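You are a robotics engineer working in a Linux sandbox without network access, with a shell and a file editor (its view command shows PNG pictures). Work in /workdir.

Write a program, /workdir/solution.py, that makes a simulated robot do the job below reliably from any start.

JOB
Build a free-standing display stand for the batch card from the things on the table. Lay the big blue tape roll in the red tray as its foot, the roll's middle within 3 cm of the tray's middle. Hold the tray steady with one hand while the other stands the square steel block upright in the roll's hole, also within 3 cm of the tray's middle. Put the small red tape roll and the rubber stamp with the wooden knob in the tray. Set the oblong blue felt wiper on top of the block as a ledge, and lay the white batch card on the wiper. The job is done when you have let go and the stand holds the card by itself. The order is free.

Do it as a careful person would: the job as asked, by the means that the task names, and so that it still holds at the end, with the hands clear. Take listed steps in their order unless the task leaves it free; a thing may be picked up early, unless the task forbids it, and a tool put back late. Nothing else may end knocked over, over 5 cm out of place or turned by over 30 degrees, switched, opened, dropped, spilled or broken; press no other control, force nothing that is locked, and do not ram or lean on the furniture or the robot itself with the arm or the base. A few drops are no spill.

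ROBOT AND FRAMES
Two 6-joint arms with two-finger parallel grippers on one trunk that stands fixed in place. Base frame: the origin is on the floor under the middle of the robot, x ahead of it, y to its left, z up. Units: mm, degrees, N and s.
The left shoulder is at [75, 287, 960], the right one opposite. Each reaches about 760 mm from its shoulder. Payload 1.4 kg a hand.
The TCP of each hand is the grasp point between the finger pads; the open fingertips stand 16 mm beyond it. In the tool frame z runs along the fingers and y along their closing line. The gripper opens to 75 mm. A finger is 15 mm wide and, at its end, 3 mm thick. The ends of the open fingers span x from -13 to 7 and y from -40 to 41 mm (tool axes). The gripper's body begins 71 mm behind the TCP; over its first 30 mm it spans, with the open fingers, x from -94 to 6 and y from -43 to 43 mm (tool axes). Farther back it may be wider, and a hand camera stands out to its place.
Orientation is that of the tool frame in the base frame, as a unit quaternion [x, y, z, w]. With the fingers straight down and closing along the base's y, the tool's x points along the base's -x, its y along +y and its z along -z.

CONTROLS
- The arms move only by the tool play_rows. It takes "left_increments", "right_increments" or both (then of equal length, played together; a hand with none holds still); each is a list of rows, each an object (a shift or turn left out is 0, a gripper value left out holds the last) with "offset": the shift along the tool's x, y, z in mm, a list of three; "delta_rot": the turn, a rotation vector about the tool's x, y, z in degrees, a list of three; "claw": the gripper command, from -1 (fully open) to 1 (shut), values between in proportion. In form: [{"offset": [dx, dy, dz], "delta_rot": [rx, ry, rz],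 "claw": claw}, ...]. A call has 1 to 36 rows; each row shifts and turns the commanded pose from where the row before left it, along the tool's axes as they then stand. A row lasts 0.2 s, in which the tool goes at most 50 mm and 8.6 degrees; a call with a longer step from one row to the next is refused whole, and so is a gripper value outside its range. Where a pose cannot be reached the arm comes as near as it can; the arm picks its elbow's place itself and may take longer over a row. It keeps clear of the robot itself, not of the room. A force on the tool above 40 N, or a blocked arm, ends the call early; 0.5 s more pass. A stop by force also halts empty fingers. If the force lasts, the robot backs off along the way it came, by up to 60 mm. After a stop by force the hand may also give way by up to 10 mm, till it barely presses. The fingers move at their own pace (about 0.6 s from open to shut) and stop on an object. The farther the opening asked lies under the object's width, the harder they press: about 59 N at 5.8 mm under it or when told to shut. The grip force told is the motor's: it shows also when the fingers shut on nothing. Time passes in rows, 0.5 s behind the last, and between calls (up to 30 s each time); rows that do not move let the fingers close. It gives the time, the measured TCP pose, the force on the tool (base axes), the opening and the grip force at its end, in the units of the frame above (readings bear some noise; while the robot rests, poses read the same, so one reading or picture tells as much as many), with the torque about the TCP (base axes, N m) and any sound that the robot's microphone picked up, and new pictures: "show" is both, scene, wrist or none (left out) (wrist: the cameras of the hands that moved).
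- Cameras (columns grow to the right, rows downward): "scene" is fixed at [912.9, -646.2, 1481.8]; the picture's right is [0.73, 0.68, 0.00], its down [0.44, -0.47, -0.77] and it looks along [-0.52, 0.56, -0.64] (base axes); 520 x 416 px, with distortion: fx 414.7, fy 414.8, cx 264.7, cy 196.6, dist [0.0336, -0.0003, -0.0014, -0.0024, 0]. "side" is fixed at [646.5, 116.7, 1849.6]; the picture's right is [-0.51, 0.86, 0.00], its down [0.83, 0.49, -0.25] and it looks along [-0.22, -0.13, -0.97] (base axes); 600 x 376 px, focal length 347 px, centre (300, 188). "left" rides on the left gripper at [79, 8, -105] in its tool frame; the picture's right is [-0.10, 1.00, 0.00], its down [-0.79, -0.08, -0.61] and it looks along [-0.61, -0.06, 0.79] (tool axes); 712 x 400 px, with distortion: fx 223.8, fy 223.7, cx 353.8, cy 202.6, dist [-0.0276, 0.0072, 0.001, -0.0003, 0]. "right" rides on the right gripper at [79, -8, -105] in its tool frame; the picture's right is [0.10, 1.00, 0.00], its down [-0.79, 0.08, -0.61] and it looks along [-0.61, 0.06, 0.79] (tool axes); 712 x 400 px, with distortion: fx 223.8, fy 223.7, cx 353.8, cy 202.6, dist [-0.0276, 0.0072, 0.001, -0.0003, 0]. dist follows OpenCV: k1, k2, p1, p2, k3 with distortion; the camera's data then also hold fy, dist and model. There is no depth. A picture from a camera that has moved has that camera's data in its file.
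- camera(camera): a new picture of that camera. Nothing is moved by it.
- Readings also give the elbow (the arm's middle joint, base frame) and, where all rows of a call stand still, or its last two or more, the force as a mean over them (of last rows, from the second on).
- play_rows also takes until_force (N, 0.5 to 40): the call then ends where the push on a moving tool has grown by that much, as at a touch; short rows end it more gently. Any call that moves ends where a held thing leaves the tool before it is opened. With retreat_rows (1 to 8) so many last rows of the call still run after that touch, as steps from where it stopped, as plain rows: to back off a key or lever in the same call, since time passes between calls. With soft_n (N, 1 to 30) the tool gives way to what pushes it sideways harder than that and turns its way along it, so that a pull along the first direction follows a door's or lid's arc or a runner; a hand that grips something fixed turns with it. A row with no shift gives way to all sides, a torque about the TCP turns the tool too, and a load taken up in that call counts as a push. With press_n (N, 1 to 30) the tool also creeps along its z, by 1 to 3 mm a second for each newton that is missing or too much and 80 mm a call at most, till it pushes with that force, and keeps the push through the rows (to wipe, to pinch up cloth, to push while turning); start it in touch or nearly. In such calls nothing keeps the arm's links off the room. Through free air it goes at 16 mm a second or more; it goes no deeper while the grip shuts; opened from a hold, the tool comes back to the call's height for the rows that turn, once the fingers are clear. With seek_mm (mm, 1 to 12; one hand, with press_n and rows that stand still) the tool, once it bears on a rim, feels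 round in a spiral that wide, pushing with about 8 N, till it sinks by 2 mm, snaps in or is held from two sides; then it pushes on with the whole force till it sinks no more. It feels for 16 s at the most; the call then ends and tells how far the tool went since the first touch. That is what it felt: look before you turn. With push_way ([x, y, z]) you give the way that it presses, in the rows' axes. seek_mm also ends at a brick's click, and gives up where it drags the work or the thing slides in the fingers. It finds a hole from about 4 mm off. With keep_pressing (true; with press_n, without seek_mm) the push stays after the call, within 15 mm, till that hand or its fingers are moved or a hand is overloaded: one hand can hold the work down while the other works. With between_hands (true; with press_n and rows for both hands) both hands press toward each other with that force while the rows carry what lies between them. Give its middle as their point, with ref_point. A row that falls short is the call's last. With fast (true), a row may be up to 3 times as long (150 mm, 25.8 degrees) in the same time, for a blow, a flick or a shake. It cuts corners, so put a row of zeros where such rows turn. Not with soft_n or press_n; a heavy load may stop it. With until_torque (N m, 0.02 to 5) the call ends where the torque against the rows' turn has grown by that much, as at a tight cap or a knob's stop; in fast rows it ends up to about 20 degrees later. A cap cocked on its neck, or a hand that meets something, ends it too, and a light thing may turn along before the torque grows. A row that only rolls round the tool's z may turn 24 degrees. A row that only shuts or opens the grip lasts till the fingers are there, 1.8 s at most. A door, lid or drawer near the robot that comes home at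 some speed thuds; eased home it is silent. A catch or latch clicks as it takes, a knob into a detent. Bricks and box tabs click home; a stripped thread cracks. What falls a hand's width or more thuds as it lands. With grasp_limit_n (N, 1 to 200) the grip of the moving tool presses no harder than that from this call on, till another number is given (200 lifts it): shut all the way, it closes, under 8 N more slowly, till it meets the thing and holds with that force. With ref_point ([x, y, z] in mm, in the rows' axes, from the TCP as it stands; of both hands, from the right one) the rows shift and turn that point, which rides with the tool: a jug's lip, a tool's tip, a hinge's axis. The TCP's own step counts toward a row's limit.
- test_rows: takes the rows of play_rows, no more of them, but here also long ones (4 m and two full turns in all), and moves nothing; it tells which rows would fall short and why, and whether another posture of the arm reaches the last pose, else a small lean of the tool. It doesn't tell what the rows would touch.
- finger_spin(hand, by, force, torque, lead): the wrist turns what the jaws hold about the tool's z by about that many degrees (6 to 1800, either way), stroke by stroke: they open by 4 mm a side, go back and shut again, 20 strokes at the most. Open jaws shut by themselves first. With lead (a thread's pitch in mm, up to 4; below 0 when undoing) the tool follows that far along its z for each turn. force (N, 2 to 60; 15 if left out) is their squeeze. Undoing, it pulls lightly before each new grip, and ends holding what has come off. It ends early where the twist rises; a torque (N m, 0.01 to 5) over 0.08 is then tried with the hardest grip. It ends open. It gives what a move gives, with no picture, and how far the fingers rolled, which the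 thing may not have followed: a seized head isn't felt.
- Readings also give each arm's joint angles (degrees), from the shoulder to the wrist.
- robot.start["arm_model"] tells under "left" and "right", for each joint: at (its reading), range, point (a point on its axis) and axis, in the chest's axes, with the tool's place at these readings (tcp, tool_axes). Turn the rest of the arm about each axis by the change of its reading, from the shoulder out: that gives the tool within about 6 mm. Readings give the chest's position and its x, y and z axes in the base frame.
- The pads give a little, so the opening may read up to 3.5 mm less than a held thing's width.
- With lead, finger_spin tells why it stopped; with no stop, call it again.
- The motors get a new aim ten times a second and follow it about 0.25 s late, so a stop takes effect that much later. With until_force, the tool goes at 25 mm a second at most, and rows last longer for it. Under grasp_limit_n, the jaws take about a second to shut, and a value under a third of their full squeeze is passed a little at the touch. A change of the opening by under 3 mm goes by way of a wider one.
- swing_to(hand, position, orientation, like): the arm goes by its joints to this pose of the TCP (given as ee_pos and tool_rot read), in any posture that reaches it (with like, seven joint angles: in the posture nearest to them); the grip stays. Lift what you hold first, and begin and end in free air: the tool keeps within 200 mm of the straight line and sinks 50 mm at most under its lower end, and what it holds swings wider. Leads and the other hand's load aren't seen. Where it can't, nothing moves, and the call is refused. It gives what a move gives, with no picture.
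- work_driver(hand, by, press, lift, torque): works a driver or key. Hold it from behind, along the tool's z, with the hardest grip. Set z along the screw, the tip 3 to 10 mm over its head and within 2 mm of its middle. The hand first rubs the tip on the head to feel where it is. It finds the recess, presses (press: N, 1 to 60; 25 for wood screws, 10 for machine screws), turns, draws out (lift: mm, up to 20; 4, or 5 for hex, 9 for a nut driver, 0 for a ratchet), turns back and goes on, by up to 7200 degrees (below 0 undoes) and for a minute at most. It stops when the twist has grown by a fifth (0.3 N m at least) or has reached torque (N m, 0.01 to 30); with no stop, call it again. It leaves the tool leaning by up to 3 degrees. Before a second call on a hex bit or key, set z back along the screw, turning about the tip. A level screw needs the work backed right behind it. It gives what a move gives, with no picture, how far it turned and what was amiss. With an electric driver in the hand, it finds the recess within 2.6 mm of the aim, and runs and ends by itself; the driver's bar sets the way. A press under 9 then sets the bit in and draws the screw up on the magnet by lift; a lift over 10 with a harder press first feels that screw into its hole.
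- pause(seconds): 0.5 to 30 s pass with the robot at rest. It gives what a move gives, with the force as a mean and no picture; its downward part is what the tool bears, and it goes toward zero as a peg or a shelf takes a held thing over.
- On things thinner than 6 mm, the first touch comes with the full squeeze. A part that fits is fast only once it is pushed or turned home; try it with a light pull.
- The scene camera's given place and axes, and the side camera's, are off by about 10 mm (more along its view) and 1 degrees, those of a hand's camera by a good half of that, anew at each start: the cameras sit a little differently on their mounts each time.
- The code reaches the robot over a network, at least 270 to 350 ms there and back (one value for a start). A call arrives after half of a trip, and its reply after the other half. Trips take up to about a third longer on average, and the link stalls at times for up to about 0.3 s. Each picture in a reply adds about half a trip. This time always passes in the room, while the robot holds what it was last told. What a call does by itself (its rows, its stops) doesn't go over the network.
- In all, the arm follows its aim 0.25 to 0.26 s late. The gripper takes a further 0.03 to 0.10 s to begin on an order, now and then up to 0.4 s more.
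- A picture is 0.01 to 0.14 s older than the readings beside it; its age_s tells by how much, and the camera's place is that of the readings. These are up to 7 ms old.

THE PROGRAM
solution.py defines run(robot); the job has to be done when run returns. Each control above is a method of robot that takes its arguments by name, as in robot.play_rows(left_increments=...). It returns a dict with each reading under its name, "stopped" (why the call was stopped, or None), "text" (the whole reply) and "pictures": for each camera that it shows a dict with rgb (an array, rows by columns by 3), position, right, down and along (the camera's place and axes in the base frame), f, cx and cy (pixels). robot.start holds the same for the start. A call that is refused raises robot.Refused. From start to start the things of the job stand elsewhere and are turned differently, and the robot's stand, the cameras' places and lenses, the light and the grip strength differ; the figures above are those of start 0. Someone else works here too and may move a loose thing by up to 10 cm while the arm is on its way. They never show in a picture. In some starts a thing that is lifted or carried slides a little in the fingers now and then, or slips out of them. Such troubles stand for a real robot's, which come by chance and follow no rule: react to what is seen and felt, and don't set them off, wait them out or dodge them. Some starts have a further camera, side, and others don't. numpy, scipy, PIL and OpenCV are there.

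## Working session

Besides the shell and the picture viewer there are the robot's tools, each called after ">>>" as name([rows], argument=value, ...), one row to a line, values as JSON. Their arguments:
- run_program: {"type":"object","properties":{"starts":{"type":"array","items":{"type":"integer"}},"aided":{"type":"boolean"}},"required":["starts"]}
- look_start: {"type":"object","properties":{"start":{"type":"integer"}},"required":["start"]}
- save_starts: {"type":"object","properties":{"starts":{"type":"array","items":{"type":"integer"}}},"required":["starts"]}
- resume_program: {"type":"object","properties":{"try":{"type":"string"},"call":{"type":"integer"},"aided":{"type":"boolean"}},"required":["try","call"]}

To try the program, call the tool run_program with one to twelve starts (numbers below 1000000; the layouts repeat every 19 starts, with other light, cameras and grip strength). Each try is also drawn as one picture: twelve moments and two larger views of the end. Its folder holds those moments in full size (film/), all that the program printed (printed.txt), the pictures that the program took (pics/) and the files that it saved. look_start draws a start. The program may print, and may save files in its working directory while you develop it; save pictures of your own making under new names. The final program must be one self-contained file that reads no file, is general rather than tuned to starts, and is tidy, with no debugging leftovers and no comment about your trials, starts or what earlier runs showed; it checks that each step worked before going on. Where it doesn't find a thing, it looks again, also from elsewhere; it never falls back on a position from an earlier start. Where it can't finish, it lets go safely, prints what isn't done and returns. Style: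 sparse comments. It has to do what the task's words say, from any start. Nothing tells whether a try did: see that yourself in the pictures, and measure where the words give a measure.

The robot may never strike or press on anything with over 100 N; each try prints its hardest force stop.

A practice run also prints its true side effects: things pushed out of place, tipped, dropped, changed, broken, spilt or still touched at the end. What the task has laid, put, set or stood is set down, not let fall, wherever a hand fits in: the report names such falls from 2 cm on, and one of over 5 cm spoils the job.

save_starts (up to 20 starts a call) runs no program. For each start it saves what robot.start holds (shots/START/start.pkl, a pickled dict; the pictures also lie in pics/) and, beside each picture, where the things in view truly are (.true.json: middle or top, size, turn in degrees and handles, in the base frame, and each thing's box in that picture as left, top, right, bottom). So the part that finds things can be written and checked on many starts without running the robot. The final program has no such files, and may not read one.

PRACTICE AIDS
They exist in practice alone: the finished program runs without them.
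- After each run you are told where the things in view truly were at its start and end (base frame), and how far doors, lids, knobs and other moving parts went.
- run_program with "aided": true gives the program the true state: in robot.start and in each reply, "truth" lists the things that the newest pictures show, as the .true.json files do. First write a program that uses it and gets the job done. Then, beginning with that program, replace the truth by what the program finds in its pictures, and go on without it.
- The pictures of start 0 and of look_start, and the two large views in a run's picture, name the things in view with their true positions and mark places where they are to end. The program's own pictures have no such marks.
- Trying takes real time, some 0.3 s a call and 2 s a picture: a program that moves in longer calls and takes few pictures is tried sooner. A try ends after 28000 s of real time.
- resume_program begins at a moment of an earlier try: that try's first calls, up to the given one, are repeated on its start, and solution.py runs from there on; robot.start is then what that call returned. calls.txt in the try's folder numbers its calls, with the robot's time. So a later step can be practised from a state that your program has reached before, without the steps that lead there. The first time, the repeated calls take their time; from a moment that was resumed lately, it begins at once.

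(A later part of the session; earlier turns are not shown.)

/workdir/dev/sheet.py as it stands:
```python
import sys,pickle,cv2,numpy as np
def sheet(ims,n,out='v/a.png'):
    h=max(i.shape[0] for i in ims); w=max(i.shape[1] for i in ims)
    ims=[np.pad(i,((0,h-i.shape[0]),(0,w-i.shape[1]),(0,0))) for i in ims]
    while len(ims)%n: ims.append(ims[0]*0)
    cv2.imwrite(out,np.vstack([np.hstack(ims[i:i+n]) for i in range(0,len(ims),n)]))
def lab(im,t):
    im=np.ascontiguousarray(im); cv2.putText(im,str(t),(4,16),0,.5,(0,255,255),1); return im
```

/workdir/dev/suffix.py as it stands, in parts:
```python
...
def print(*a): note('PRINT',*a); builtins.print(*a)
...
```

>>> run_program(starts=[131,132,133,134,135,136,137,138,139,140,141,142])

```text
start 131: the program ran to its end; ended at 401 s after 207 calls; force stops 0; side effects: none; picture: runs/021_start131/film.png
truly, at the start (base frame, mm): masking tape middle [603.0, -314.0, 792.0], turned 11.0 degrees; reject tray middle [552.0, -106.0, 805.0], turned 3.0 degrees; height gauge block middle [628.0, 138.0, 825.0], turned 179.0 degrees; insulating tape middle [663.0, 312.0, 789.0], turned -96.0 degrees; rubber stamp middle [561.0, -534.0, 819.0], turned 173.0 degrees; felt wiper middle [444.0, -336.0, 801.0], turned 36.0 degrees; batch card middle [460.0, 190.0, 811.0], turned -90.0 degrees; thermal paste tub middle [460.0, 190.0, 795.0], turned -90.0 degrees; main switch middle [475.0, -807.0, 852.0], turned to 0.0 degrees (shut -90.0, open 0.0)
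truly, at the end (base frame, mm): masking tape middle [554.0, -105.0, 796.0], turned 32.0 degrees; reject tray middle [553.0, -106.0, 805.0], turned 3.0 degrees; height gauge block middle [552.0, -104.0, 829.0], turned 138.0 degrees; insulating tape middle [455.0, -77.0, 793.0], turned -174.0 degrees; rubber stamp middle [453.0, -148.0, 823.0], turned -126.0 degrees; felt wiper middle [552.0, -104.0, 896.0], turned 28.0 degrees; batch card middle [551.0, -104.0, 918.0], turned -87.0 degrees; thermal paste tub middle [460.0, 190.0, 795.0], turned -90.0 degrees; busbar middle [575.0, 563.0, 787.0], turned -87.0 degrees; mica board middle [465.0, 690.0, 781.0], turned -88.0 degrees; busbar middle [575.0, 619.0, 787.0], turned -93.0 degrees
truly, parts that move: main switch turns from -90 (shut) to 0 (open) degrees: 0 at the start, 0 to 0 on the way, 0 at the end; pusher back button slides from 0 (shut) to 5 (open) mm: -0 at the start, -0 to -0 on the way, -0 at the end; stack press button slides from 0 (shut) to 5 (open) mm: -0 at the start, -0 to -0 on the way, -0 at the end; cell call button slides from 0 (shut) to 5 (open) mm: -0 at the start, -0 to -0 on the way, -0 at the end; clamp switch turns from -45 (shut) to 45 (open) degrees: -45 at the start, -45 to -45 on the way, -45 at the end; feed start button slides from 0 (shut) to 5 (open) mm: -0 at the start, -0 to -0 on the way, -0 at the end; middle cupboard right door turns from 0 (shut) to 110 (open) degrees: 0 at the start, 0 to 0 on the way, 0 at the end; stack pusher slides from 90 (shut) to -500 (open) mm: 0 at the start, 0 to 0 on the way, 0 at the end
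The stand holds the card.

start 132: the program ran to its end; ended at 685 s after 298 calls; force stops 0; side effects: none; picture: runs/021_start132/film.png
truly, at the start (base frame, mm): masking tape middle [624.0, -301.0, 792.0], turned 107.0 degrees; reject tray middle [600.0, -39.0, 805.0], turned -35.0 degrees; height gauge block middle [643.0, 233.0, 825.0], turned 114.0 degrees; insulating tape middle [611.0, 390.0, 789.0], turned -29.0 degrees; rubber stamp middle [652.0, -442.0, 819.0], turned 148.0 degrees; felt wiper middle [485.0, -276.0, 801.0], turned -32.0 degrees; batch card middle [510.0, 240.0, 811.0], turned -90.0 degrees; thermal paste tub middle [510.0, 240.0, 795.0], turned -90.0 degrees; main switch middle [525.0, -757.0, 852.0], turned to 0.0 degrees (shut -90.0, open 0.0)
truly, at the end (base frame, mm): masking tape middle [603.0, -37.0, 796.0], turned 115.0 degrees; reject tray middle [600.0, -38.0, 805.0], turned -36.0 degrees; height gauge block middle [604.0, -38.0, 829.0], turned 55.0 degrees; insulating tape middle [529.0, 43.0, 793.0], turned -81.0 degrees; rubber stamp middle [493.0, -31.0, 823.0], turned 176.0 degrees; felt wiper middle [606.0, -38.0, 896.0], turned 34.0 degrees; batch card middle [604.0, -37.0, 918.0], turned -76.0 degrees; thermal paste tub middle [510.0, 240.0, 795.0], turned -90.0 degrees
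truly, parts that move: main switch turns from -90 (shut) to 0 (open) degrees: 0 at the start, 0 to 0 on the way, 0 at the end; pusher back button slides from 0 (shut) to 5 (open) mm: -0 at the start, -0 to -0 on the way, -0 at the end; stack press button slides from 0 (shut) to 5 (open) mm: -0 at the start, -0 to -0 on the way, -0 at the end; cell call button slides from 0 (shut) to 5 (open) mm: -0 at the start, -0 to -0 on the way, -0 at the end; clamp switch turns from -45 (shut) to 45 (open) degrees: -45 at the start, -45 to -45 on the way, -45 at the end; feed start button slides from 0 (shut) to 5 (open) mm: -0 at the start, -0 to -0 on the way, -0 at the end; middle cupboard right door turns from 0 (shut) to 110 (open) degrees: 0 at the start, 0 to 0 on the way, 0 at the end; middle cupboard left door turns from 0 (shut) to 110 (open) degrees: 0 at the start, 0 to 0 on the way, 0 at the end
Trouble: stopped in row 13 (right hand): the held thing left the tool; the commanded pose is now the measured one
Trouble: the red roll is not seen where it was
Trouble: stopped in row 9 (left hand): the held thing left the tool; the commanded pose is now the measured one
Trouble: the red roll has left the fingers
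The stand holds the card.

start 133: the program ran to its end; ended at 419 s after 213 calls; force stops 0; side effects: none; picture: runs/021_start133/film.png
truly, at the start (base frame, mm): masking tape middle [611.0, -241.0, 792.0], turned -179.0 degrees; reject tray middle [560.0, 13.0, 805.0], turned -82.0 degrees; height gauge block middle [588.0, 223.0, 825.0], turned 178.0 degrees; insulating tape middle [644.0, 359.0, 789.0], turned -70.0 degrees; rubber stamp middle [483.0, -458.0, 819.0], turned -151.0 degrees; felt wiper middle [423.0, -301.0, 801.0], turned -92.0 degrees; batch card middle [460.0, 290.0, 811.0], turned -90.0 degrees; main switch middle [475.0, -707.0, 852.0], turned to 0.0 degrees (shut -90.0, open 0.0); thermal paste tub middle [460.0, 290.0, 795.0], turned -90.0 degrees; feed start button middle [450.0, -780.0, 847.0], slid to -0.0 (shut 0.0, open 5.0); feed stop button middle [450.0, -840.0, 847.0], slid to -0.0 (shut 0.0, open 5.0)
truly, at the end (base frame, mm): masking tape middle [563.0, 15.0, 796.0], turned -172.0 degrees; reject tray middle [560.0, 13.0, 805.0], turned -82.0 degrees; height gauge block middle [562.0, 14.0, 829.0], turned 138.0 degrees; insulating tape middle [509.0, 103.0, 793.0], turned -72.0 degrees; rubber stamp middle [548.0, -97.0, 823.0], turned -102.0 degrees; felt wiper middle [563.0, 15.0, 896.0], turned -148.0 degrees; batch card middle [561.0, 14.0, 918.0], turned -98.0 degrees; thermal paste tub middle [460.0, 290.0, 795.0], turned -90.0 degrees; main switch middle [475.0, -707.0, 852.0], turned to 0.0 degrees (shut -90.0, open 0.0)
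truly, parts that move: main switch turns from -90 (shut) to 0 (open) degrees: 0 at the start, 0 to 0 on the way, 0 at the end; feed start button slides from 0 (shut) to 5 (open) mm: -0 at the start, -0 to -0 on the way, -0 at the end; feed stop button slides from 0 (shut) to 5 (open) mm: -0 at the start, -0 to -0 on the way, -0 at the end; pusher back button slides from 0 (shut) to 5 (open) mm: -0 at the start, -0 to -0 on the way, -0 at the end; stack press button slides from 0 (shut) to 5 (open) mm: -0 at the start, -0 to -0 on the way, -0 at the end; cell call button slides from 0 (shut) to 5 (open) mm: -0 at the start, -0 to -0 on the way, -0 at the end; clamp switch turns from -45 (shut) to 45 (open) degrees: -45 at the start, -45 to -45 on the way, -45 at the end; feed speed switch turns from -45 (shut) to 45 (open) degrees: -45 at the start, -45 to -45 on the way, -45 at the end
The stand holds the card.

start 134: the program ran to its end; ended at 404 s after 209 calls; force stops 0; side effects: none; picture: runs/021_start134/film.png
truly, at the start (base frame, mm): masking tape middle [664.0, -271.0, 792.0], turned 107.0 degrees; reject tray middle [526.0, 3.0, 805.0], turned 84.0 degrees; height gauge block middle [645.0, 343.0, 825.0], turned 36.0 degrees; insulating tape middle [730.0, 404.0, 789.0], turned 55.0 degrees; rubber stamp middle [562.0, -434.0, 819.0], turned 45.0 degrees; felt wiper middle [505.0, -271.0, 801.0], turned -8.0 degrees; batch card middle [510.0, 290.0, 811.0], turned -90.0 degrees; thermal paste tub middle [510.0, 290.0, 795.0], turned -90.0 degrees; main switch middle [525.0, -707.0, 852.0], turned to 0.0 degrees (shut -90.0, open 0.0); feed start button middle [500.0, -780.0, 847.0], slid to -0.0 (shut 0.0, open 5.0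)
truly, at the end (base frame, mm): masking tape middle [519.0, 5.0, 796.0], turned 102.0 degrees; reject tray middle [526.0, 2.0, 805.0], turned 84.0 degrees; height gauge block middle [520.0, 4.0, 829.0], turned -41.0 degrees; insulating tape middle [503.0, -108.0, 793.0], turned 19.0 degrees; rubber stamp middle [486.0, 100.0, 823.0], turned 113.0 degrees; felt wiper middle [521.0, 4.0, 896.0], turned 34.0 degrees; batch card middle [519.0, 3.0, 918.0], turned -111.0 degrees; thermal paste tub middle [510.0, 290.0, 795.0], turned -90.0 degrees; main switch middle [525.0, -707.0, 852.0], turned to 0.0 degrees (shut -90.0, open 0.0)
truly, parts that move: main switch turns from -90 (shut) to 0 (open) degrees: 0 at the start, 0 to 0 on the way, 0 at the end; feed start button slides from 0 (shut) to 5 (open) mm: -0 at the start, -0 to -0 on the way, -0 at the end; pusher back button slides from 0 (shut) to 5 (open) mm: -0 at the start, -0 to -0 on the way, -0 at the end; stack press button slides from 0 (shut) to 5 (open) mm: -0 at the start, -0 to -0 on the way, -0 at the end; cell call button slides from 0 (shut) to 5 (open) mm: -0 at the start, -0 to -0 on the way, -0 at the end; clamp switch turns from -45 (shut) to 45 (open) degrees: -45 at the start, -45 to -45 on the way, -45 at the end; feed stop button slides from 0 (shut) to 5 (open) mm: -0 at the start, -0 to -0 on the way, -0 at the end; feed speed switch turns from -45 (shut) to 45 (open) degrees: -45 at the start, -45 to -45 on the way, -45 at the end
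The stand holds the card.

start 135: the program ran to its end; ended at 392 s after 200 calls; force stops 0; side effects: none; picture: runs/021_start135/film.png
truly, at the start (base frame, mm): masking tape middle [582.0, -204.0, 792.0], turned 76.0 degrees; reject tray middle [557.0, 23.0, 805.0], turned 17.0 degrees; height gauge block middle [659.0, 215.0, 825.0], turned -162.0 degrees; insulating tape middle [584.0, 295.0, 789.0], turned 72.0 degrees; rubber stamp middle [537.0, -365.0, 819.0], turned -119.0 degrees; felt wiper middle [464.0, -203.0, 801.0], turned -89.0 degrees; batch card middle [460.0, 290.0, 811.0], turned -90.0 degrees; thermal paste tub middle [460.0, 290.0, 795.0], turned -90.0 degrees; main switch middle [475.0, -707.0, 852.0], turned to 0.0 degrees (shut -90.0, open 0.0); feed start button middle [450.0, -780.0, 847.0], slid to -0.0 (shut 0.0, open 5.0)
truly, at the end (base frame, mm): masking tape middle [560.0, 26.0, 796.0], turned 87.0 degrees; reject tray middle [558.0, 24.0, 805.0], turned 17.0 degrees; height gauge block middle [561.0, 27.0, 829.0], turned 143.0 degrees; insulating tape middle [455.0, 31.0, 793.0], turned 29.0 degrees; rubber stamp middle [466.0, -44.0, 823.0], turned -73.0 degrees; felt wiper middle [562.0, 28.0, 896.0], turned -137.0 degrees; batch card middle [561.0, 27.0, 918.0], turned -92.0 degrees; thermal paste tub middle [460.0, 290.0, 795.0], turned -90.0 degrees; main switch middle [475.0, -707.0, 852.0], turned to 0.0 degrees (shut -90.0, open 0.0)
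truly, parts that move: main switch turns from -90 (shut) to 0 (open) degrees: 0 at the start, 0 to 0 on the way, 0 at the end; feed start button slides from 0 (shut) to 5 (open) mm: -0 at the start, -0 to -0 on the way, -0 at the end; pusher back button slides from 0 (shut) to 5 (open) mm: -0 at the start, -0 to -0 on the way, -0 at the end; stack press button slides from 0 (shut) to 5 (open) mm: -0 at the start, -0 to -0 on the way, -0 at the end; cell call button slides from 0 (shut) to 5 (open) mm: -0 at the start, -0 to -0 on the way, -0 at the end; clamp switch turns from -45 (shut) to 45 (open) degrees: -45 at the start, -45 to -45 on the way, -45 at the end; feed speed switch turns from -45 (shut) to 45 (open) degrees: -45 at the start, -45 to -45 on the way, -45 at the end; feed stop button slides from 0 (shut) to 5 (open) mm: -0 at the start, -0 to -0 on the way, -0 at the end
The stand holds the card.

start 136: the program ran to its end; ended at 397 s after 206 calls; force stops 0; side effects: none; picture: runs/021_start136/film.png
truly, at the start (base frame, mm): masking tape middle [555.0, -407.0, 792.0], turned -98.0 degrees; reject tray middle [465.0, -44.0, 805.0], turned 3.0 degrees; height gauge block middle [624.0, 128.0, 825.0], turned 178.0 degrees; insulating tape middle [540.0, 291.0, 789.0], turned -177.0 degrees; rubber stamp middle [527.0, -506.0, 819.0], turned -165.0 degrees; felt wiper middle [380.0, -351.0, 801.0], turned 56.0 degrees; batch card middle [410.0, 190.0, 811.0], turned -90.0 degrees; thermal paste tub middle [410.0, 190.0, 795.0], turned -90.0 degrees; main switch middle [425.0, -807.0, 852.0], turned to 0.0 degrees (shut -90.0, open 0.0)
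truly, at the end (base frame, mm): masking tape middle [466.0, -43.0, 796.0], turned -18.0 degrees; reject tray middle [465.0, -43.0, 805.0], turned 3.0 degrees; height gauge block middle [466.0, -42.0, 829.0], turned 128.0 degrees; insulating tape middle [573.0, -14.0, 793.0], turned 136.0 degrees; rubber stamp middle [371.0, -85.0, 823.0], turned -97.0 degrees; felt wiper middle [466.0, -41.0, 896.0], turned 37.0 degrees; batch card middle [464.0, -41.0, 918.0], turned -103.0 degrees; thermal paste tub middle [410.0, 190.0, 795.0], turned -90.0 degrees; busbar middle [525.0, 563.0, 787.0], turned -87.0 degrees; mica board middle [415.0, 690.0, 781.0], turned -88.0 degrees; busbar middle [525.0, 619.0, 787.0], turned -93.0 degrees; busbar middle [573.0, 563.0, 787.0], turned -91.0 degrees; busbar tray middle [550.0, 620.0, 790.0], turned -90.0 degrees; pusher back button middle [660.0, -430.0, 832.0], slid to -0.0 (shut 0.0, open 5.0); busbar middle [573.0, 619.0, 787.0], turned -94.0 degrees; busbar middle [525.0, 675.0, 787.0], turned -94.0 degrees
truly, parts that move: main switch turns from -90 (shut) to 0 (open) degrees: 0 at the start, 0 to 0 on the way, 0 at the end; pusher back button slides from 0 (shut) to 5 (open) mm: -0 at the start, -0 to -0 on the way, -0 at the end; stack press button slides from 0 (shut) to 5 (open) mm: -0 at the start, -0 to -0 on the way, -0 at the end; cell call button slides from 0 (shut) to 5 (open) mm: -0 at the start, -0 to -0 on the way, -0 at the end; clamp switch turns from -45 (shut) to 45 (open) degrees: -45 at the start, -45 to -45 on the way, -45 at the end; middle cupboard right door turns from 0 (shut) to 110 (open) degrees: 0 at the start, 0 to 0 on the way, 0 at the end; middle cupboard left door turns from 0 (shut)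 to 110 (open) degrees: 0 at the start, 0 to 0 on the way, 0 at the end; stack pusher slides from 90 (shut) to -500 (open) mm: 0 at the start, 0 to 0 on the way, 0 at the end
The stand holds the card.

start 137: the program ran to its end; ended at 390 s after 201 calls; force stops 0; side effects: none; picture: runs/021_start137/film.png
truly, at the start (base frame, mm): masking tape middle [538.0, -339.0, 792.0], turned -158.0 degrees; reject tray middle [479.0, 30.0, 805.0], turned 158.0 degrees; height gauge block middle [526.0, 283.0, 825.0], turned -17.0 degrees; insulating tape middle [510.0, 397.0, 789.0], turned -175.0 degrees; rubber stamp middle [413.0, -453.0, 819.0], turned 169.0 degrees; felt wiper middle [397.0, -305.0, 801.0], turned 166.0 degrees; batch card middle [410.0, 290.0, 811.0], turned -90.0 degrees; thermal paste tub middle [410.0, 290.0, 795.0], turned -90.0 degrees; main switch middle [425.0, -707.0, 852.0], turned to 0.0 degrees (shut -90.0, open 0.0); feed start button middle [400.0, -780.0, 847.0], slid to -0.0 (shut 0.0, open 5.0); feed stop button middle [400.0, -840.0, 847.0], slid to -0.0 (shut 0.0, open 5.0); clamp switch middle [660.0, -508.0, 838.0], turned to -45.0 degrees (shut -45.0, open 45.0); feed speed switch middle [480.0, -820.0, 853.0], turned to -45.0 degrees (shut -45.0, open 45.0); cell call button middle [660.0, -440.0, 832.0], slid to -0.0 (shut 0.0, open 5.0)
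truly, at the end (base frame, mm): masking tape middle [480.0, 31.0, 796.0], turned -110.0 degrees; reject tray middle [480.0, 30.0, 805.0], turned 158.0 degrees; height gauge block middle [480.0, 30.0, 829.0], turned -42.0 degrees; insulating tape middle [390.0, 93.0, 793.0], turned 132.0 degrees; rubber stamp middle [566.0, -47.0, 823.0], turned -131.0 degrees; felt wiper middle [479.0, 32.0, 896.0], turned -131.0 degrees; batch card middle [477.0, 28.0, 918.0], turned -106.0 degrees; thermal paste tub middle [410.0, 290.0, 795.0], turned -90.0 degrees; main switch middle [425.0, -707.0, 852.0], turned to 0.0 degrees (shut -90.0, open 0.0); feed start button middle [400.0, -780.0, 847.0], slid to -0.0 (shut 0.0, open 5.0); stack press button middle [660.0, -385.0, 832.0], slid to -0.0 (shut 0.0, open 5.0); busbar middle [525.0, 663.0, 787.0], turned -87.0 degrees; cell call button middle [660.0, -440.0, 832.0], slid to -0.0 (shut 0.0, open 5.0); pusher back button middle [660.0, -330.0, 832.0], slid to -0.0 (shut 0.0, open 5.0)
truly, parts that move: main switch turns from -90 (shut) to 0 (open) degrees: 0 at the start, 0 to 0 on the way, 0 at the end; feed start button slides from 0 (shut) to 5 (open) mm: -0 at the start, -0 to -0 on the way, -0 at the end; feed stop button slides from 0 (shut) to 5 (open) mm: -0 at the start, -0 to -0 on the way, -0 at the end; clamp switch turns from -45 (shut) to 45 (open) degrees: -45 at the start, -45 to -45 on the way, -45 at the end; feed speed switch turns from -45 (shut) to 45 (open) degrees: -45 at the start, -45 to -45 on the way, -45 at the end; cell call button slides from 0 (shut) to 5 (open) mm: -0 at the start, -0 to -0 on the way, -0 at the end; stack pusher slides from 90 (shut) to -500 (open) mm: 0 at the start, 0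 to 0 on the way, 0 at the end; pusher back button slides from 0 (shut) to 5 (open) mm: -0 at the start, -0 to -0 on the way, -0 at the end
The stand holds the card.

start 138: the program ran to its end; ended at 501 s after 243 calls; force stops 0; side effects: none; picture: runs/021_start138/film.png
truly, at the start (base frame, mm): masking tape middle [611.0, -291.0, 792.0], turned 99.0 degrees; reject tray middle [616.0, -25.0, 805.0], turned 87.0 degrees; height gauge block middle [592.0, 218.0, 825.0], turned 18.0 degrees; insulating tape middle [530.0, 341.0, 789.0], turned -18.0 degrees; rubber stamp middle [540.0, -493.0, 819.0], turned -152.0 degrees; felt wiper middle [483.0, -320.0, 801.0], turned -78.0 degrees; batch card middle [460.0, 240.0, 811.0], turned -90.0 degrees; thermal paste tub middle [460.0, 240.0, 795.0], turned -90.0 degrees; main switch middle [475.0, -757.0, 852.0], turned to 0.0 degrees (shut -90.0, open 0.0); feed start button middle [450.0, -830.0, 847.0], slid to -0.0 (shut 0.0, open 5.0)
truly, at the end (base frame, mm): masking tape middle [619.0, -22.0, 796.0], turned 74.0 degrees; reject tray middle [617.0, -24.0, 805.0], turned 87.0 degrees; height gauge block middle [621.0, -22.0, 829.0], turned -33.0 degrees; insulating tape middle [584.0, 73.0, 793.0], turned -61.0 degrees; rubber stamp middle [587.0, -129.0, 823.0], turned -103.0 degrees; felt wiper middle [621.0, -22.0, 896.0], turned 36.0 degrees; batch card middle [621.0, -24.0, 918.0], turned -89.0 degrees; thermal paste tub middle [460.0, 240.0, 795.0], turned -90.0 degrees; busbar middle [575.0, 613.0, 787.0], turned -87.0 degrees; mica board middle [465.0, 740.0, 781.0], turned -88.0 degrees; main switch middle [475.0, -757.0, 852.0], turned to 0.0 degrees (shut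 -90.0, open 0.0)
truly, parts that move: main switch turns from -90 (shut) to 0 (open) degrees: 0 at the start, 0 to 0 on the way, 0 at the end; feed start button slides from 0 (shut) to 5 (open) mm: -0 at the start, -0 to -0 on the way, -0 at the end; pusher back button slides from 0 (shut) to 5 (open) mm: -0 at the start, -0 to -0 on the way, -0 at the end; stack press button slides from 0 (shut) to 5 (open) mm: -0 at the start, -0 to -0 on the way, -0 at the end; cell call button slides from 0 (shut) to 5 (open) mm: -0 at the start, -0 to -0 on the way, -0 at the end; clamp switch turns from -45 (shut) to 45 (open) degrees: -45 at the start, -45 to -45 on the way, -45 at the end; feed speed switch turns from -45 (shut) to 45 (open) degrees: -45 at the start, -45 to -45 on the way, -45 at the end; middle cupboard right door turns from 0 (shut) to 110 (open) degrees: 0 at the start, 0 to 0 on the way, 0 at the end
Trouble: the block has left the fingers
The stand holds the card.

start 139: the program ran to its end; ended at 478 s after 240 calls; force stops 0; side effects: none; picture: runs/021_start139/film.png
truly, at the start (base frame, mm): masking tape middle [558.0, -415.0, 792.0], turned -6.0 degrees; reject tray middle [475.0, -152.0, 805.0], turned 25.0 degrees; height gauge block middle [503.0, 50.0, 825.0], turned -147.0 degrees; insulating tape middle [519.0, 300.0, 789.0], turned 140.0 degrees; rubber stamp middle [439.0, -477.0, 819.0], turned -14.0 degrees; felt wiper middle [398.0, -371.0, 801.0], turned 160.0 degrees; batch card middle [410.0, 190.0, 811.0], turned -90.0 degrees; thermal paste tub middle [410.0, 190.0, 795.0], turned -90.0 degrees; main switch middle [425.0, -807.0, 852.0], turned to 0.0 degrees (shut -90.0, open 0.0); busbar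 middle [525.0, 563.0, 787.0], turned -87.0 degrees; busbar middle [573.0, 563.0, 787.0], turned -91.0 degrees; feed start button middle [400.0, -880.0, 847.0], slid to -0.0 (shut 0.0, open 5.0)
truly, at the end (base frame, mm): masking tape middle [478.0, -150.0, 796.0], turned 26.0 degrees; reject tray middle [475.0, -151.0, 805.0], turned 25.0 degrees; height gauge block middle [481.0, -153.0, 829.0], turned -149.0 degrees; insulating tape middle [559.0, -72.0, 793.0], turned 76.0 degrees; rubber stamp middle [397.0, -231.0, 823.0], turned 24.0 degrees; felt wiper middle [481.0, -153.0, 896.0], turned -159.0 degrees; batch card middle [480.0, -153.0, 918.0], turned -84.0 degrees; thermal paste tub middle [410.0, 190.0, 795.0], turned -90.0 degrees; busbar middle [525.0, 563.0, 787.0], turned -87.0 degrees; mica board middle [415.0, 690.0, 781.0], turned -88.0 degrees; busbar middle [525.0, 619.0, 787.0], turned -93.0 degrees; busbar middle [573.0, 563.0, 787.0], turned -91.0 degrees; busbar tray middle [550.0, 620.0, 790.0], turned -90.0 degrees; pusher back button middle [660.0, -430.0, 832.0], slid to -0.0 (shut 0.0, open 5.0); busbar middle [573.0, 619.0, 787.0], turned -94.0 degrees; busbar middle [525.0, 675.0, 787.0], turned -94.0 degrees
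truly, parts that move: main switch turns from -90 (shut) to 0 (open) degrees: 0 at the start, 0 to 0 on the way, 0 at the end; feed start button slides from 0 (shut) to 5 (open) mm: -0 at the start, -0 to -0 on the way, -0 at the end; pusher back button slides from 0 (shut) to 5 (open) mm: -0 at the start, -0 to -0 on the way, -0 at the end; stack press button slides from 0 (shut) to 5 (open) mm: -0 at the start, -0 to -0 on the way, -0 at the end; cell call button slides from 0 (shut) to 5 (open) mm: -0 at the start, -0 to -0 on the way, -0 at the end; clamp switch turns from -45 (shut) to 45 (open) degrees: -45 at the start, -45 to -45 on the way, -45 at the end; middle cupboard right door turns from 0 (shut) to 110 (open) degrees: 0 at the start, 0 to 0 on the way, 0 at the end; stack pusher slides from 90 (shut) to -500 (open) mm: 0 at the start, 0 to 0 on the way, 0 at the end
Trouble: stopped in row 9 (left hand): the held thing left the tool; the commanded pose is now the measured one
Trouble: the red roll has left the fingers
The stand holds the card.

start 140: the program ran to its end; ended at 386 s after 204 calls; force stops 0; side effects: none; picture: runs/021_start140/film.png
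truly, at the start (base frame, mm): masking tape middle [555.0, -348.0, 792.0], turned -101.0 degrees; reject tray middle [518.0, -149.0, 805.0], turned 6.0 degrees; height gauge block middle [473.0, 24.0, 825.0], turned -21.0 degrees; insulating tape middle [631.0, 274.0, 789.0], turned 3.0 degrees; rubber stamp middle [415.0, -504.0, 819.0], turned 152.0 degrees; felt wiper middle [379.0, -345.0, 801.0], turned -164.0 degrees; batch card middle [410.0, 190.0, 811.0], turned -90.0 degrees; thermal paste tub middle [410.0, 190.0, 795.0], turned -90.0 degrees; main switch middle [425.0, -807.0, 852.0], turned to 0.0 degrees (shut -90.0, open 0.0)
truly, at the end (base frame, mm): masking tape middle [521.0, -148.0, 796.0], turned -82.0 degrees; reject tray middle [518.0, -149.0, 805.0], turned 6.0 degrees; height gauge block middle [520.0, -150.0, 829.0], turned -49.0 degrees; insulating tape middle [418.0, -125.0, 793.0], turned -61.0 degrees; rubber stamp middle [417.0, -200.0, 823.0], turned -153.0 degrees; felt wiper middle [519.0, -150.0, 896.0], turned -164.0 degrees; batch card middle [519.0, -150.0, 918.0], turned -89.0 degrees; thermal paste tub middle [410.0, 190.0, 795.0], turned -91.0 degrees; busbar middle [525.0, 563.0, 787.0], turned -87.0 degrees; mica board middle [415.0, 690.0, 781.0], turned -88.0 degrees; busbar middle [525.0, 619.0, 787.0], turned -93.0 degrees; busbar middle [573.0, 563.0, 787.0], turned -91.0 degrees; busbar tray middle [550.0, 620.0, 790.0], turned -90.0 degrees; pusher back button middle [660.0, -430.0, 832.0], slid to -0.0 (shut 0.0, open 5.0); busbar middle [573.0, 619.0, 787.0], turned -94.0 degrees; busbar middle [525.0, 675.0, 787.0], turned -94.0 degrees
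truly, parts that move: main switch turns from -90 (shut) to 0 (open) degrees: 0 at the start, 0 to 0 on the way, 0 at the end; pusher back button slides from 0 (shut) to 5 (open) mm: -0 at the start, -0 to -0 on the way, -0 at the end; stack press button slides from 0 (shut) to 5 (open) mm: -0 at the start, -0 to -0 on the way, -0 at the end; cell call button slides from 0 (shut) to 5 (open) mm: -0 at the start, -0 to -0 on the way, -0 at the end; clamp switch turns from -45 (shut) to 45 (open) degrees: -45 at the start, -45 to -45 on the way, -45 at the end; middle cupboard right door turns from 0 (shut) to 110 (open) degrees: 0 at the start, 0 to 0 on the way, 0 at the end; stack pusher slides from 90 (shut) to -500 (open) mm: 0 at the start, 0 to 0 on the way, 0 at the end; middle cupboard left door turns from 0 (shut) to 110 (open) degrees: 0 at the start, 0 to 0 on the way, 0 at the end
The stand holds the card.

start 141: the program ran to its end; ended at 393 s after 203 calls; force stops 0; side effects: none; picture: runs/021_start141/film.png
truly, at the start (base frame, mm): masking tape middle [586.0, -395.0, 792.0], turned 167.0 degrees; reject tray middle [542.0, -71.0, 805.0], turned 160.0 degrees; height gauge block middle [619.0, 189.0, 825.0], turned -39.0 degrees; insulating tape middle [561.0, 421.0, 789.0], turned -54.0 degrees; rubber stamp middle [421.0, -436.0, 819.0], turned -105.0 degrees; felt wiper middle [445.0, -299.0, 801.0], turned 13.0 degrees; batch card middle [460.0, 240.0, 811.0], turned -90.0 degrees; thermal paste tub middle [460.0, 240.0, 795.0], turned -90.0 degrees; main switch middle [475.0, -757.0, 852.0], turned to 0.0 degrees (shut -90.0, open 0.0); feed start button middle [450.0, -830.0, 847.0], slid to -0.0 (shut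 0.0, open 5.0)
truly, at the end (base frame, mm): masking tape middle [544.0, -71.0, 796.0], turned -139.0 degrees; reject tray middle [542.0, -71.0, 805.0], turned 160.0 degrees; height gauge block middle [542.0, -70.0, 829.0], turned -45.0 degrees; insulating tape middle [450.0, -12.0, 793.0], turned -116.0 degrees; rubber stamp middle [447.0, -91.0, 823.0], turned -40.0 degrees; felt wiper middle [543.0, -72.0, 896.0], turned 36.0 degrees; batch card middle [542.0, -74.0, 918.0], turned -105.0 degrees; thermal paste tub middle [460.0, 240.0, 795.0], turned -90.0 degrees; main switch middle [475.0, -757.0, 852.0], turned to 0.0 degrees (shut -90.0, open 0.0); busbar middle [575.0, 613.0, 787.0], turned -87.0 degrees
truly, parts that move: main switch turns from -90 (shut) to 0 (open) degrees: 0 at the start, 0 to 0 on the way, 0 at the end; feed start button slides from 0 (shut) to 5 (open) mm: -0 at the start, -0 to -0 on the way, -0 at the end; pusher back button slides from 0 (shut) to 5 (open) mm: -0 at the start, -0 to -0 on the way, -0 at the end; stack press button slides from 0 (shut) to 5 (open) mm: -0 at the start, -0 to -0 on the way, -0 at the end; cell call button slides from 0 (shut) to 5 (open) mm: -0 at the start, -0 to -0 on the way, -0 at the end; clamp switch turns from -45 (shut) to 45 (open) degrees: -45 at the start, -45 to -45 on the way, -45 at the end; feed speed switch turns from -45 (shut) to 45 (open) degrees: -45 at the start, -45 to -45 on the way, -45 at the end; feed stop button slides from 0 (shut) to 5 (open) mm: -0 at the start, -0 to -0 on the way, -0 at the end
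The stand holds the card.

start 142: the program ran to its end; ended at 387 s after 199 calls; force stops 0; side effects: none; picture: runs/021_start142/film.png
truly, at the start (base frame, mm): masking tape middle [611.0, -321.0, 792.0], turned -21.0 degrees; reject tray middle [604.0, -62.0, 805.0], turned 87.0 degrees; height gauge block middle [555.0, 315.0, 825.0], turned 112.0 degrees; insulating tape middle [690.0, 389.0, 789.0], turned -119.0 degrees; rubber stamp middle [453.0, -511.0, 819.0], turned -82.0 degrees; felt wiper middle [441.0, -320.0, 801.0], turned -145.0 degrees; batch card middle [460.0, 240.0, 811.0], turned -90.0 degrees; thermal paste tub middle [460.0, 240.0, 795.0], turned -90.0 degrees; main switch middle [475.0, -757.0, 852.0], turned to 0.0 degrees (shut -90.0, open 0.0); feed start button middle [450.0, -830.0, 847.0], slid to -0.0 (shut 0.0, open 5.0)
truly, at the end (base frame, mm): masking tape middle [605.0, -60.0, 796.0], turned -15.0 degrees; reject tray middle [604.0, -62.0, 805.0], turned 87.0 degrees; height gauge block middle [605.0, -57.0, 829.0], turned 67.0 degrees; insulating tape middle [585.0, 48.0, 793.0], turned -112.0 degrees; rubber stamp middle [600.0, -171.0, 823.0], turned -23.0 degrees; felt wiper middle [607.0, -57.0, 896.0], turned -149.0 degrees; batch card middle [607.0, -57.0, 918.0], turned -74.0 degrees; thermal paste tub middle [460.0, 240.0, 795.0], turned -90.0 degrees; busbar middle [575.0, 613.0, 787.0], turned -87.0 degrees; main switch middle [475.0, -757.0, 852.0], turned to 0.0 degrees (shut -90.0, open 0.0)
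truly, parts that move: main switch turns from -90 (shut) to 0 (open) degrees: 0 at the start, 0 to 0 on the way, 0 at the end; feed start button slides from 0 (shut) to 5 (open) mm: -0 at the start, -0 to -0 on the way, -0 at the end; pusher back button slides from 0 (shut) to 5 (open) mm: -0 at the start, -0 to -0 on the way, -0 at the end; stack press button slides from 0 (shut) to 5 (open) mm: -0 at the start, -0 to -0 on the way, -0 at the end; cell call button slides from 0 (shut) to 5 (open) mm: -0 at the start, -0 to -0 on the way, -0 at the end; clamp switch turns from -45 (shut) to 45 (open) degrees: -45 at the start, -45 to -45 on the way, -45 at the end; feed speed switch turns from -45 (shut) to 45 (open) degrees: -45 at the start, -45 to -45 on the way, -45 at the end; middle cupboard right door turns from 0 (shut) to 110 (open) degrees: 0 at the start, 0 to 0 on the way, 0 at the end
The stand holds the card.
```

View /workdir/runs/021_start132/film.png

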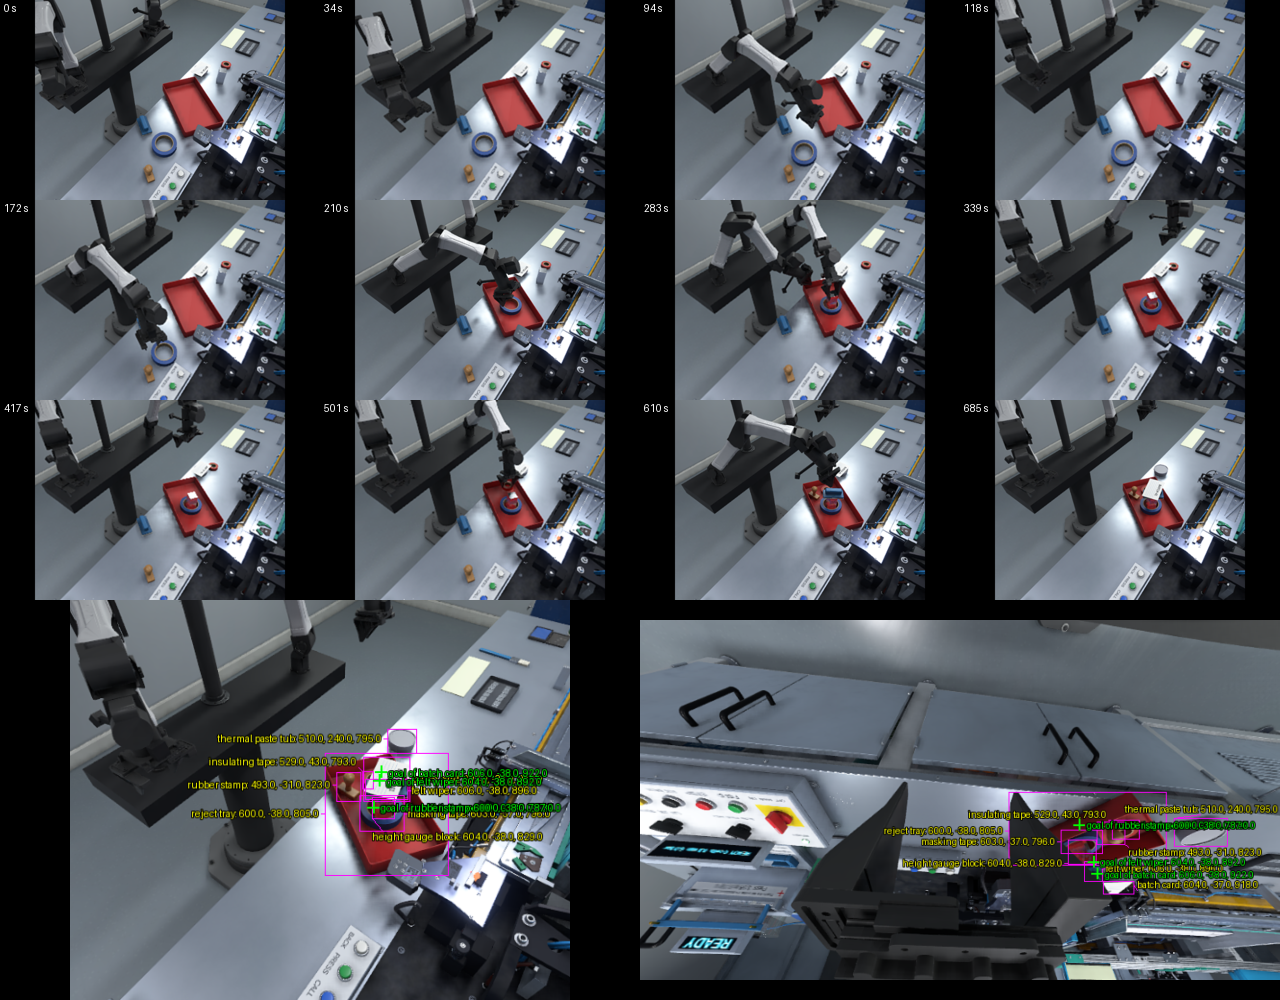

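```bash
cd /workdir; ls runs/021_start132; ls runs/021_start132/pics | wc -l; grep -n -i "left the\|stopped" runs/021_start13[289]/calls.txt | cut -c1-250; sed -n 1,5p runs/021_start132/calls.txt | cut -c1-200
```

```text
calls.txt
film
film.png
pics
printed.txt
solution.py
252
1 8.1 s play_rows
2 8.5 s camera
3 12.6 s play_rows
4 12.9 s camera
5 16.9 s play_rows
```

```bash
cd /workdir && cat dev/sh.py; ls runs/021_start139/pics | grep png | tr '\n' ' ' | cut -c1-2500; echo; sed -n 85,125p runs/021_start139/calls.txt | tr '\n' ';'
```

```text
import sys,glob,cv2; sys.path.insert(0,'dev')
from sheet import *
d=glob.glob('runs/'+sys.argv[1])[0]; fs=[]
for a in sys.argv[2:]:
    n,_,c=a.partition(':'); fs+=sorted(glob.glob(f'{d}/L{int(n):03d}_{c}*.jpg'))
sheet([lab(cv2.imread(f),f.split('/')[-1][:-4]) for f in fs],2 if len(fs)<7 else 3)
000_left.png 000_right.png 000_scene.png 000_side.png 003_left.png 005_left.png 008_left.png 012_right.png 014_right.png 017_right.png 019_scene.png 020_side.png 023_right.png 025_right.png 028_right.png 030_right.png 032_right.png 037_right.png 040_right.png 042_right.png 045_right.png 051_scene.png 052_side.png 053_right.png 057_right.png 060_right.png 062_right.png 066_left.png 068_left.png 070_left.png 073_left.png 083_left.png 093_left.png 095_left.png 098_left.png 109_scene.png 110_side.png 111_left.png 117_left.png 119_left.png 122_left.png 124_left.png 133_left.png 136_left.png 138_left.png 143_right.png 145_right.png 147_right.png 150_scene.png 151_side.png 154_left.png 156_left.png 158_left.png 160_left.png 162_left.png 167_left.png 169_left.png 171_left.png 173_left.png 176_left.png 181_scene.png 182_side.png 183_left.png 186_right.png 188_right.png 191_right.png 195_right.png 197_right.png 199_right.png 202_right.png 207_scene.png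 208_side.png 209_right.png 211_right.png 213_right.png 215_right.png 219_right.png 222_right.png 224_right.png 226_right.png 231_scene.png 232_side.png 233_right.png 236_right.png 238_left.png 240_left.png 243_left.png 247_left.png 250_left.png 251_right.png 253_left.png 254_right.png 257_left.png 258_right.png 263_scene.png 264_side.png 265_left.png 266_right.png 269_scene.png 270_side.png 271_left.png 272_right.png 

85 169.9 s swing_to;86 170.9 s swing_to;87 172.1 s swing_to;88 173.2 s swing_to;89 174.8 s play_rows;90 178.1 s play_rows;91 178.4 s camera;92 178.9 s camera;93 179.4 s camera;94 181.6 s play_rows;95 184.8 s play_rows;96 188.6 s play_rows;97 194.4 s play_rows;98 194.7 s camera;99 197.3 s play_rows;100 197.6 s camera;101 199.5 s play_rows;102 199.9 s camera;103 202.3 s play_rows;104 202.7 s camera;105 205.1 s play_rows;106 206.4 s play_rows;107 209.4 s play_rows;108 210.8 s play_rows;109 215.0 s play_rows;110 216.0 s swing_to;111 220.5 s play_rows;112 220.9 s camera;113 224.9 s play_rows;114 225.2 s camera;115 229.0 s play_rows;116 229.4 s camera;117 232.1 s play_rows;118 236.8 s play_rows;119 237.9 s swing_to;120 238.2 s camera;121 242.3 s play_rows;122 242.7 s camera;123 246.6 s play_rows;124 246.9 s camera;125 249.8 s play_rows;
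```

```bash
cd /workdir && cat > dev/sp.py <<'E'
import sys,glob,cv2; sys.path.insert(0,'dev')
from sheet import *
d=glob.glob('runs/'+sys.argv[1])[0]; fs=[]
for a in sys.argv[2:]: fs+=sorted(glob.glob(f'{d}/pics/{int(a):03d}_*.png'))
sheet([lab(cv2.imread(f),f.split('/')[-1][:-4]) for f in fs],2 if len(fs)<7 else 3)
E
python dev/sp.py 021_start139 122 124 136 162
```

```text
(no output)
```

View /workdir/v/a.png

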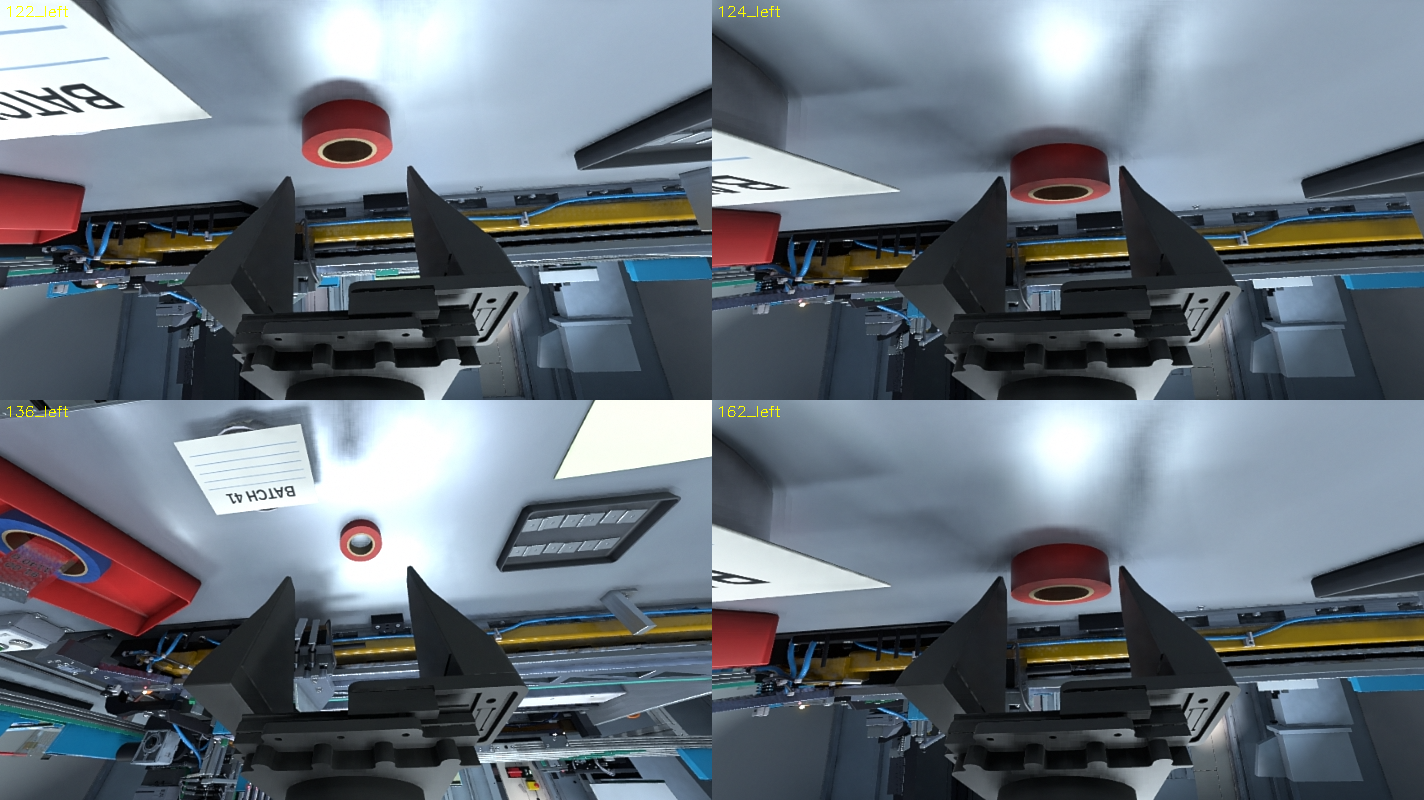

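```bash
cd /workdir && python - <<'E'
import json,glob,collections
names=collections.defaultdict(list)
for f in glob.glob('shots/*/pics/*.true.json')+glob.glob('shots/*/*.true.json'):
    d=json.load(open(f))
    for t in (d if isinstance(d,list) else d.get('things',[])):
        names[t['name']].append((f.split('/')[1],t.get('middle') or t.get('top'),t.get('size')))
for k,v in names.items(): print(k,len(v),v[0])
E
grep -c . runs/020_start130/log.txt; grep -n "PRINT\|ODD\|DROP" runs/020_start130/log.txt | cut -c1-220; ls runs/020_start130 | head -30 | tr '\n' ' '
```

```text
masking tape 152 ('3', None, [112.0, 112.0, 25.0])
reject tray 152 ('3', None, [330.0, 200.0, 50.0])
height gauge block 152 ('3', None, [40.0, 40.0, 91.0])
insulating tape 152 ('3', None, [62.0, 62.0, 19.0])
rubber stamp 152 ('3', None, [62.0, 32.0, 78.0])
felt wiper 152 ('3', None, [100.0, 50.0, 42.0])
batch card 152 ('3', None, [127.0, 76.0, 2.0])
thermal paste tub 152 ('3', None, [86.0, 86.0, 30.0])
main switch 140 ('3', None, None)
feed start button 104 ('23', None, None)
feed stop button 24 ('23', None, None)
clamp switch 16 ('23', None, None)
feed speed switch 16 ('23', None, None)
cell call button 12 ('23', None, None)
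busbar 56 ('17', None, [52.0, 20.0, 5.0])
645
1:DROP planned block 0.30233745757709196
150:PRINT DROP block [666. 273. 867.]
153:PRINT Trouble: let fall on purpose
205:PRINT Trouble: not found: block
293:PRINT Trouble: the left hand does not get to its place
642:PRINT The stand holds the card.
L001_left.jpg L001_right.jpg L001_scene.jpg L002_left.jpg L003_left.jpg L004_left.jpg L005_right.jpg L006_right.jpg L007_right.jpg L008_scene.jpg L009_right.jpg L010_right.jpg L011_right.jpg L012_right.jpg L013_right.jpg L014_right.jpg L015_right.jpg L016_right.jpg L017_right.jpg L017_scene.jpg L018_right.jpg L019_right.jpg L020_right.jpg L021_left.jpg L022_left.jpg L023_left.jpg L024_left.jpg L025_left.jpg L026_left.jpg L027_left.jpg 
```

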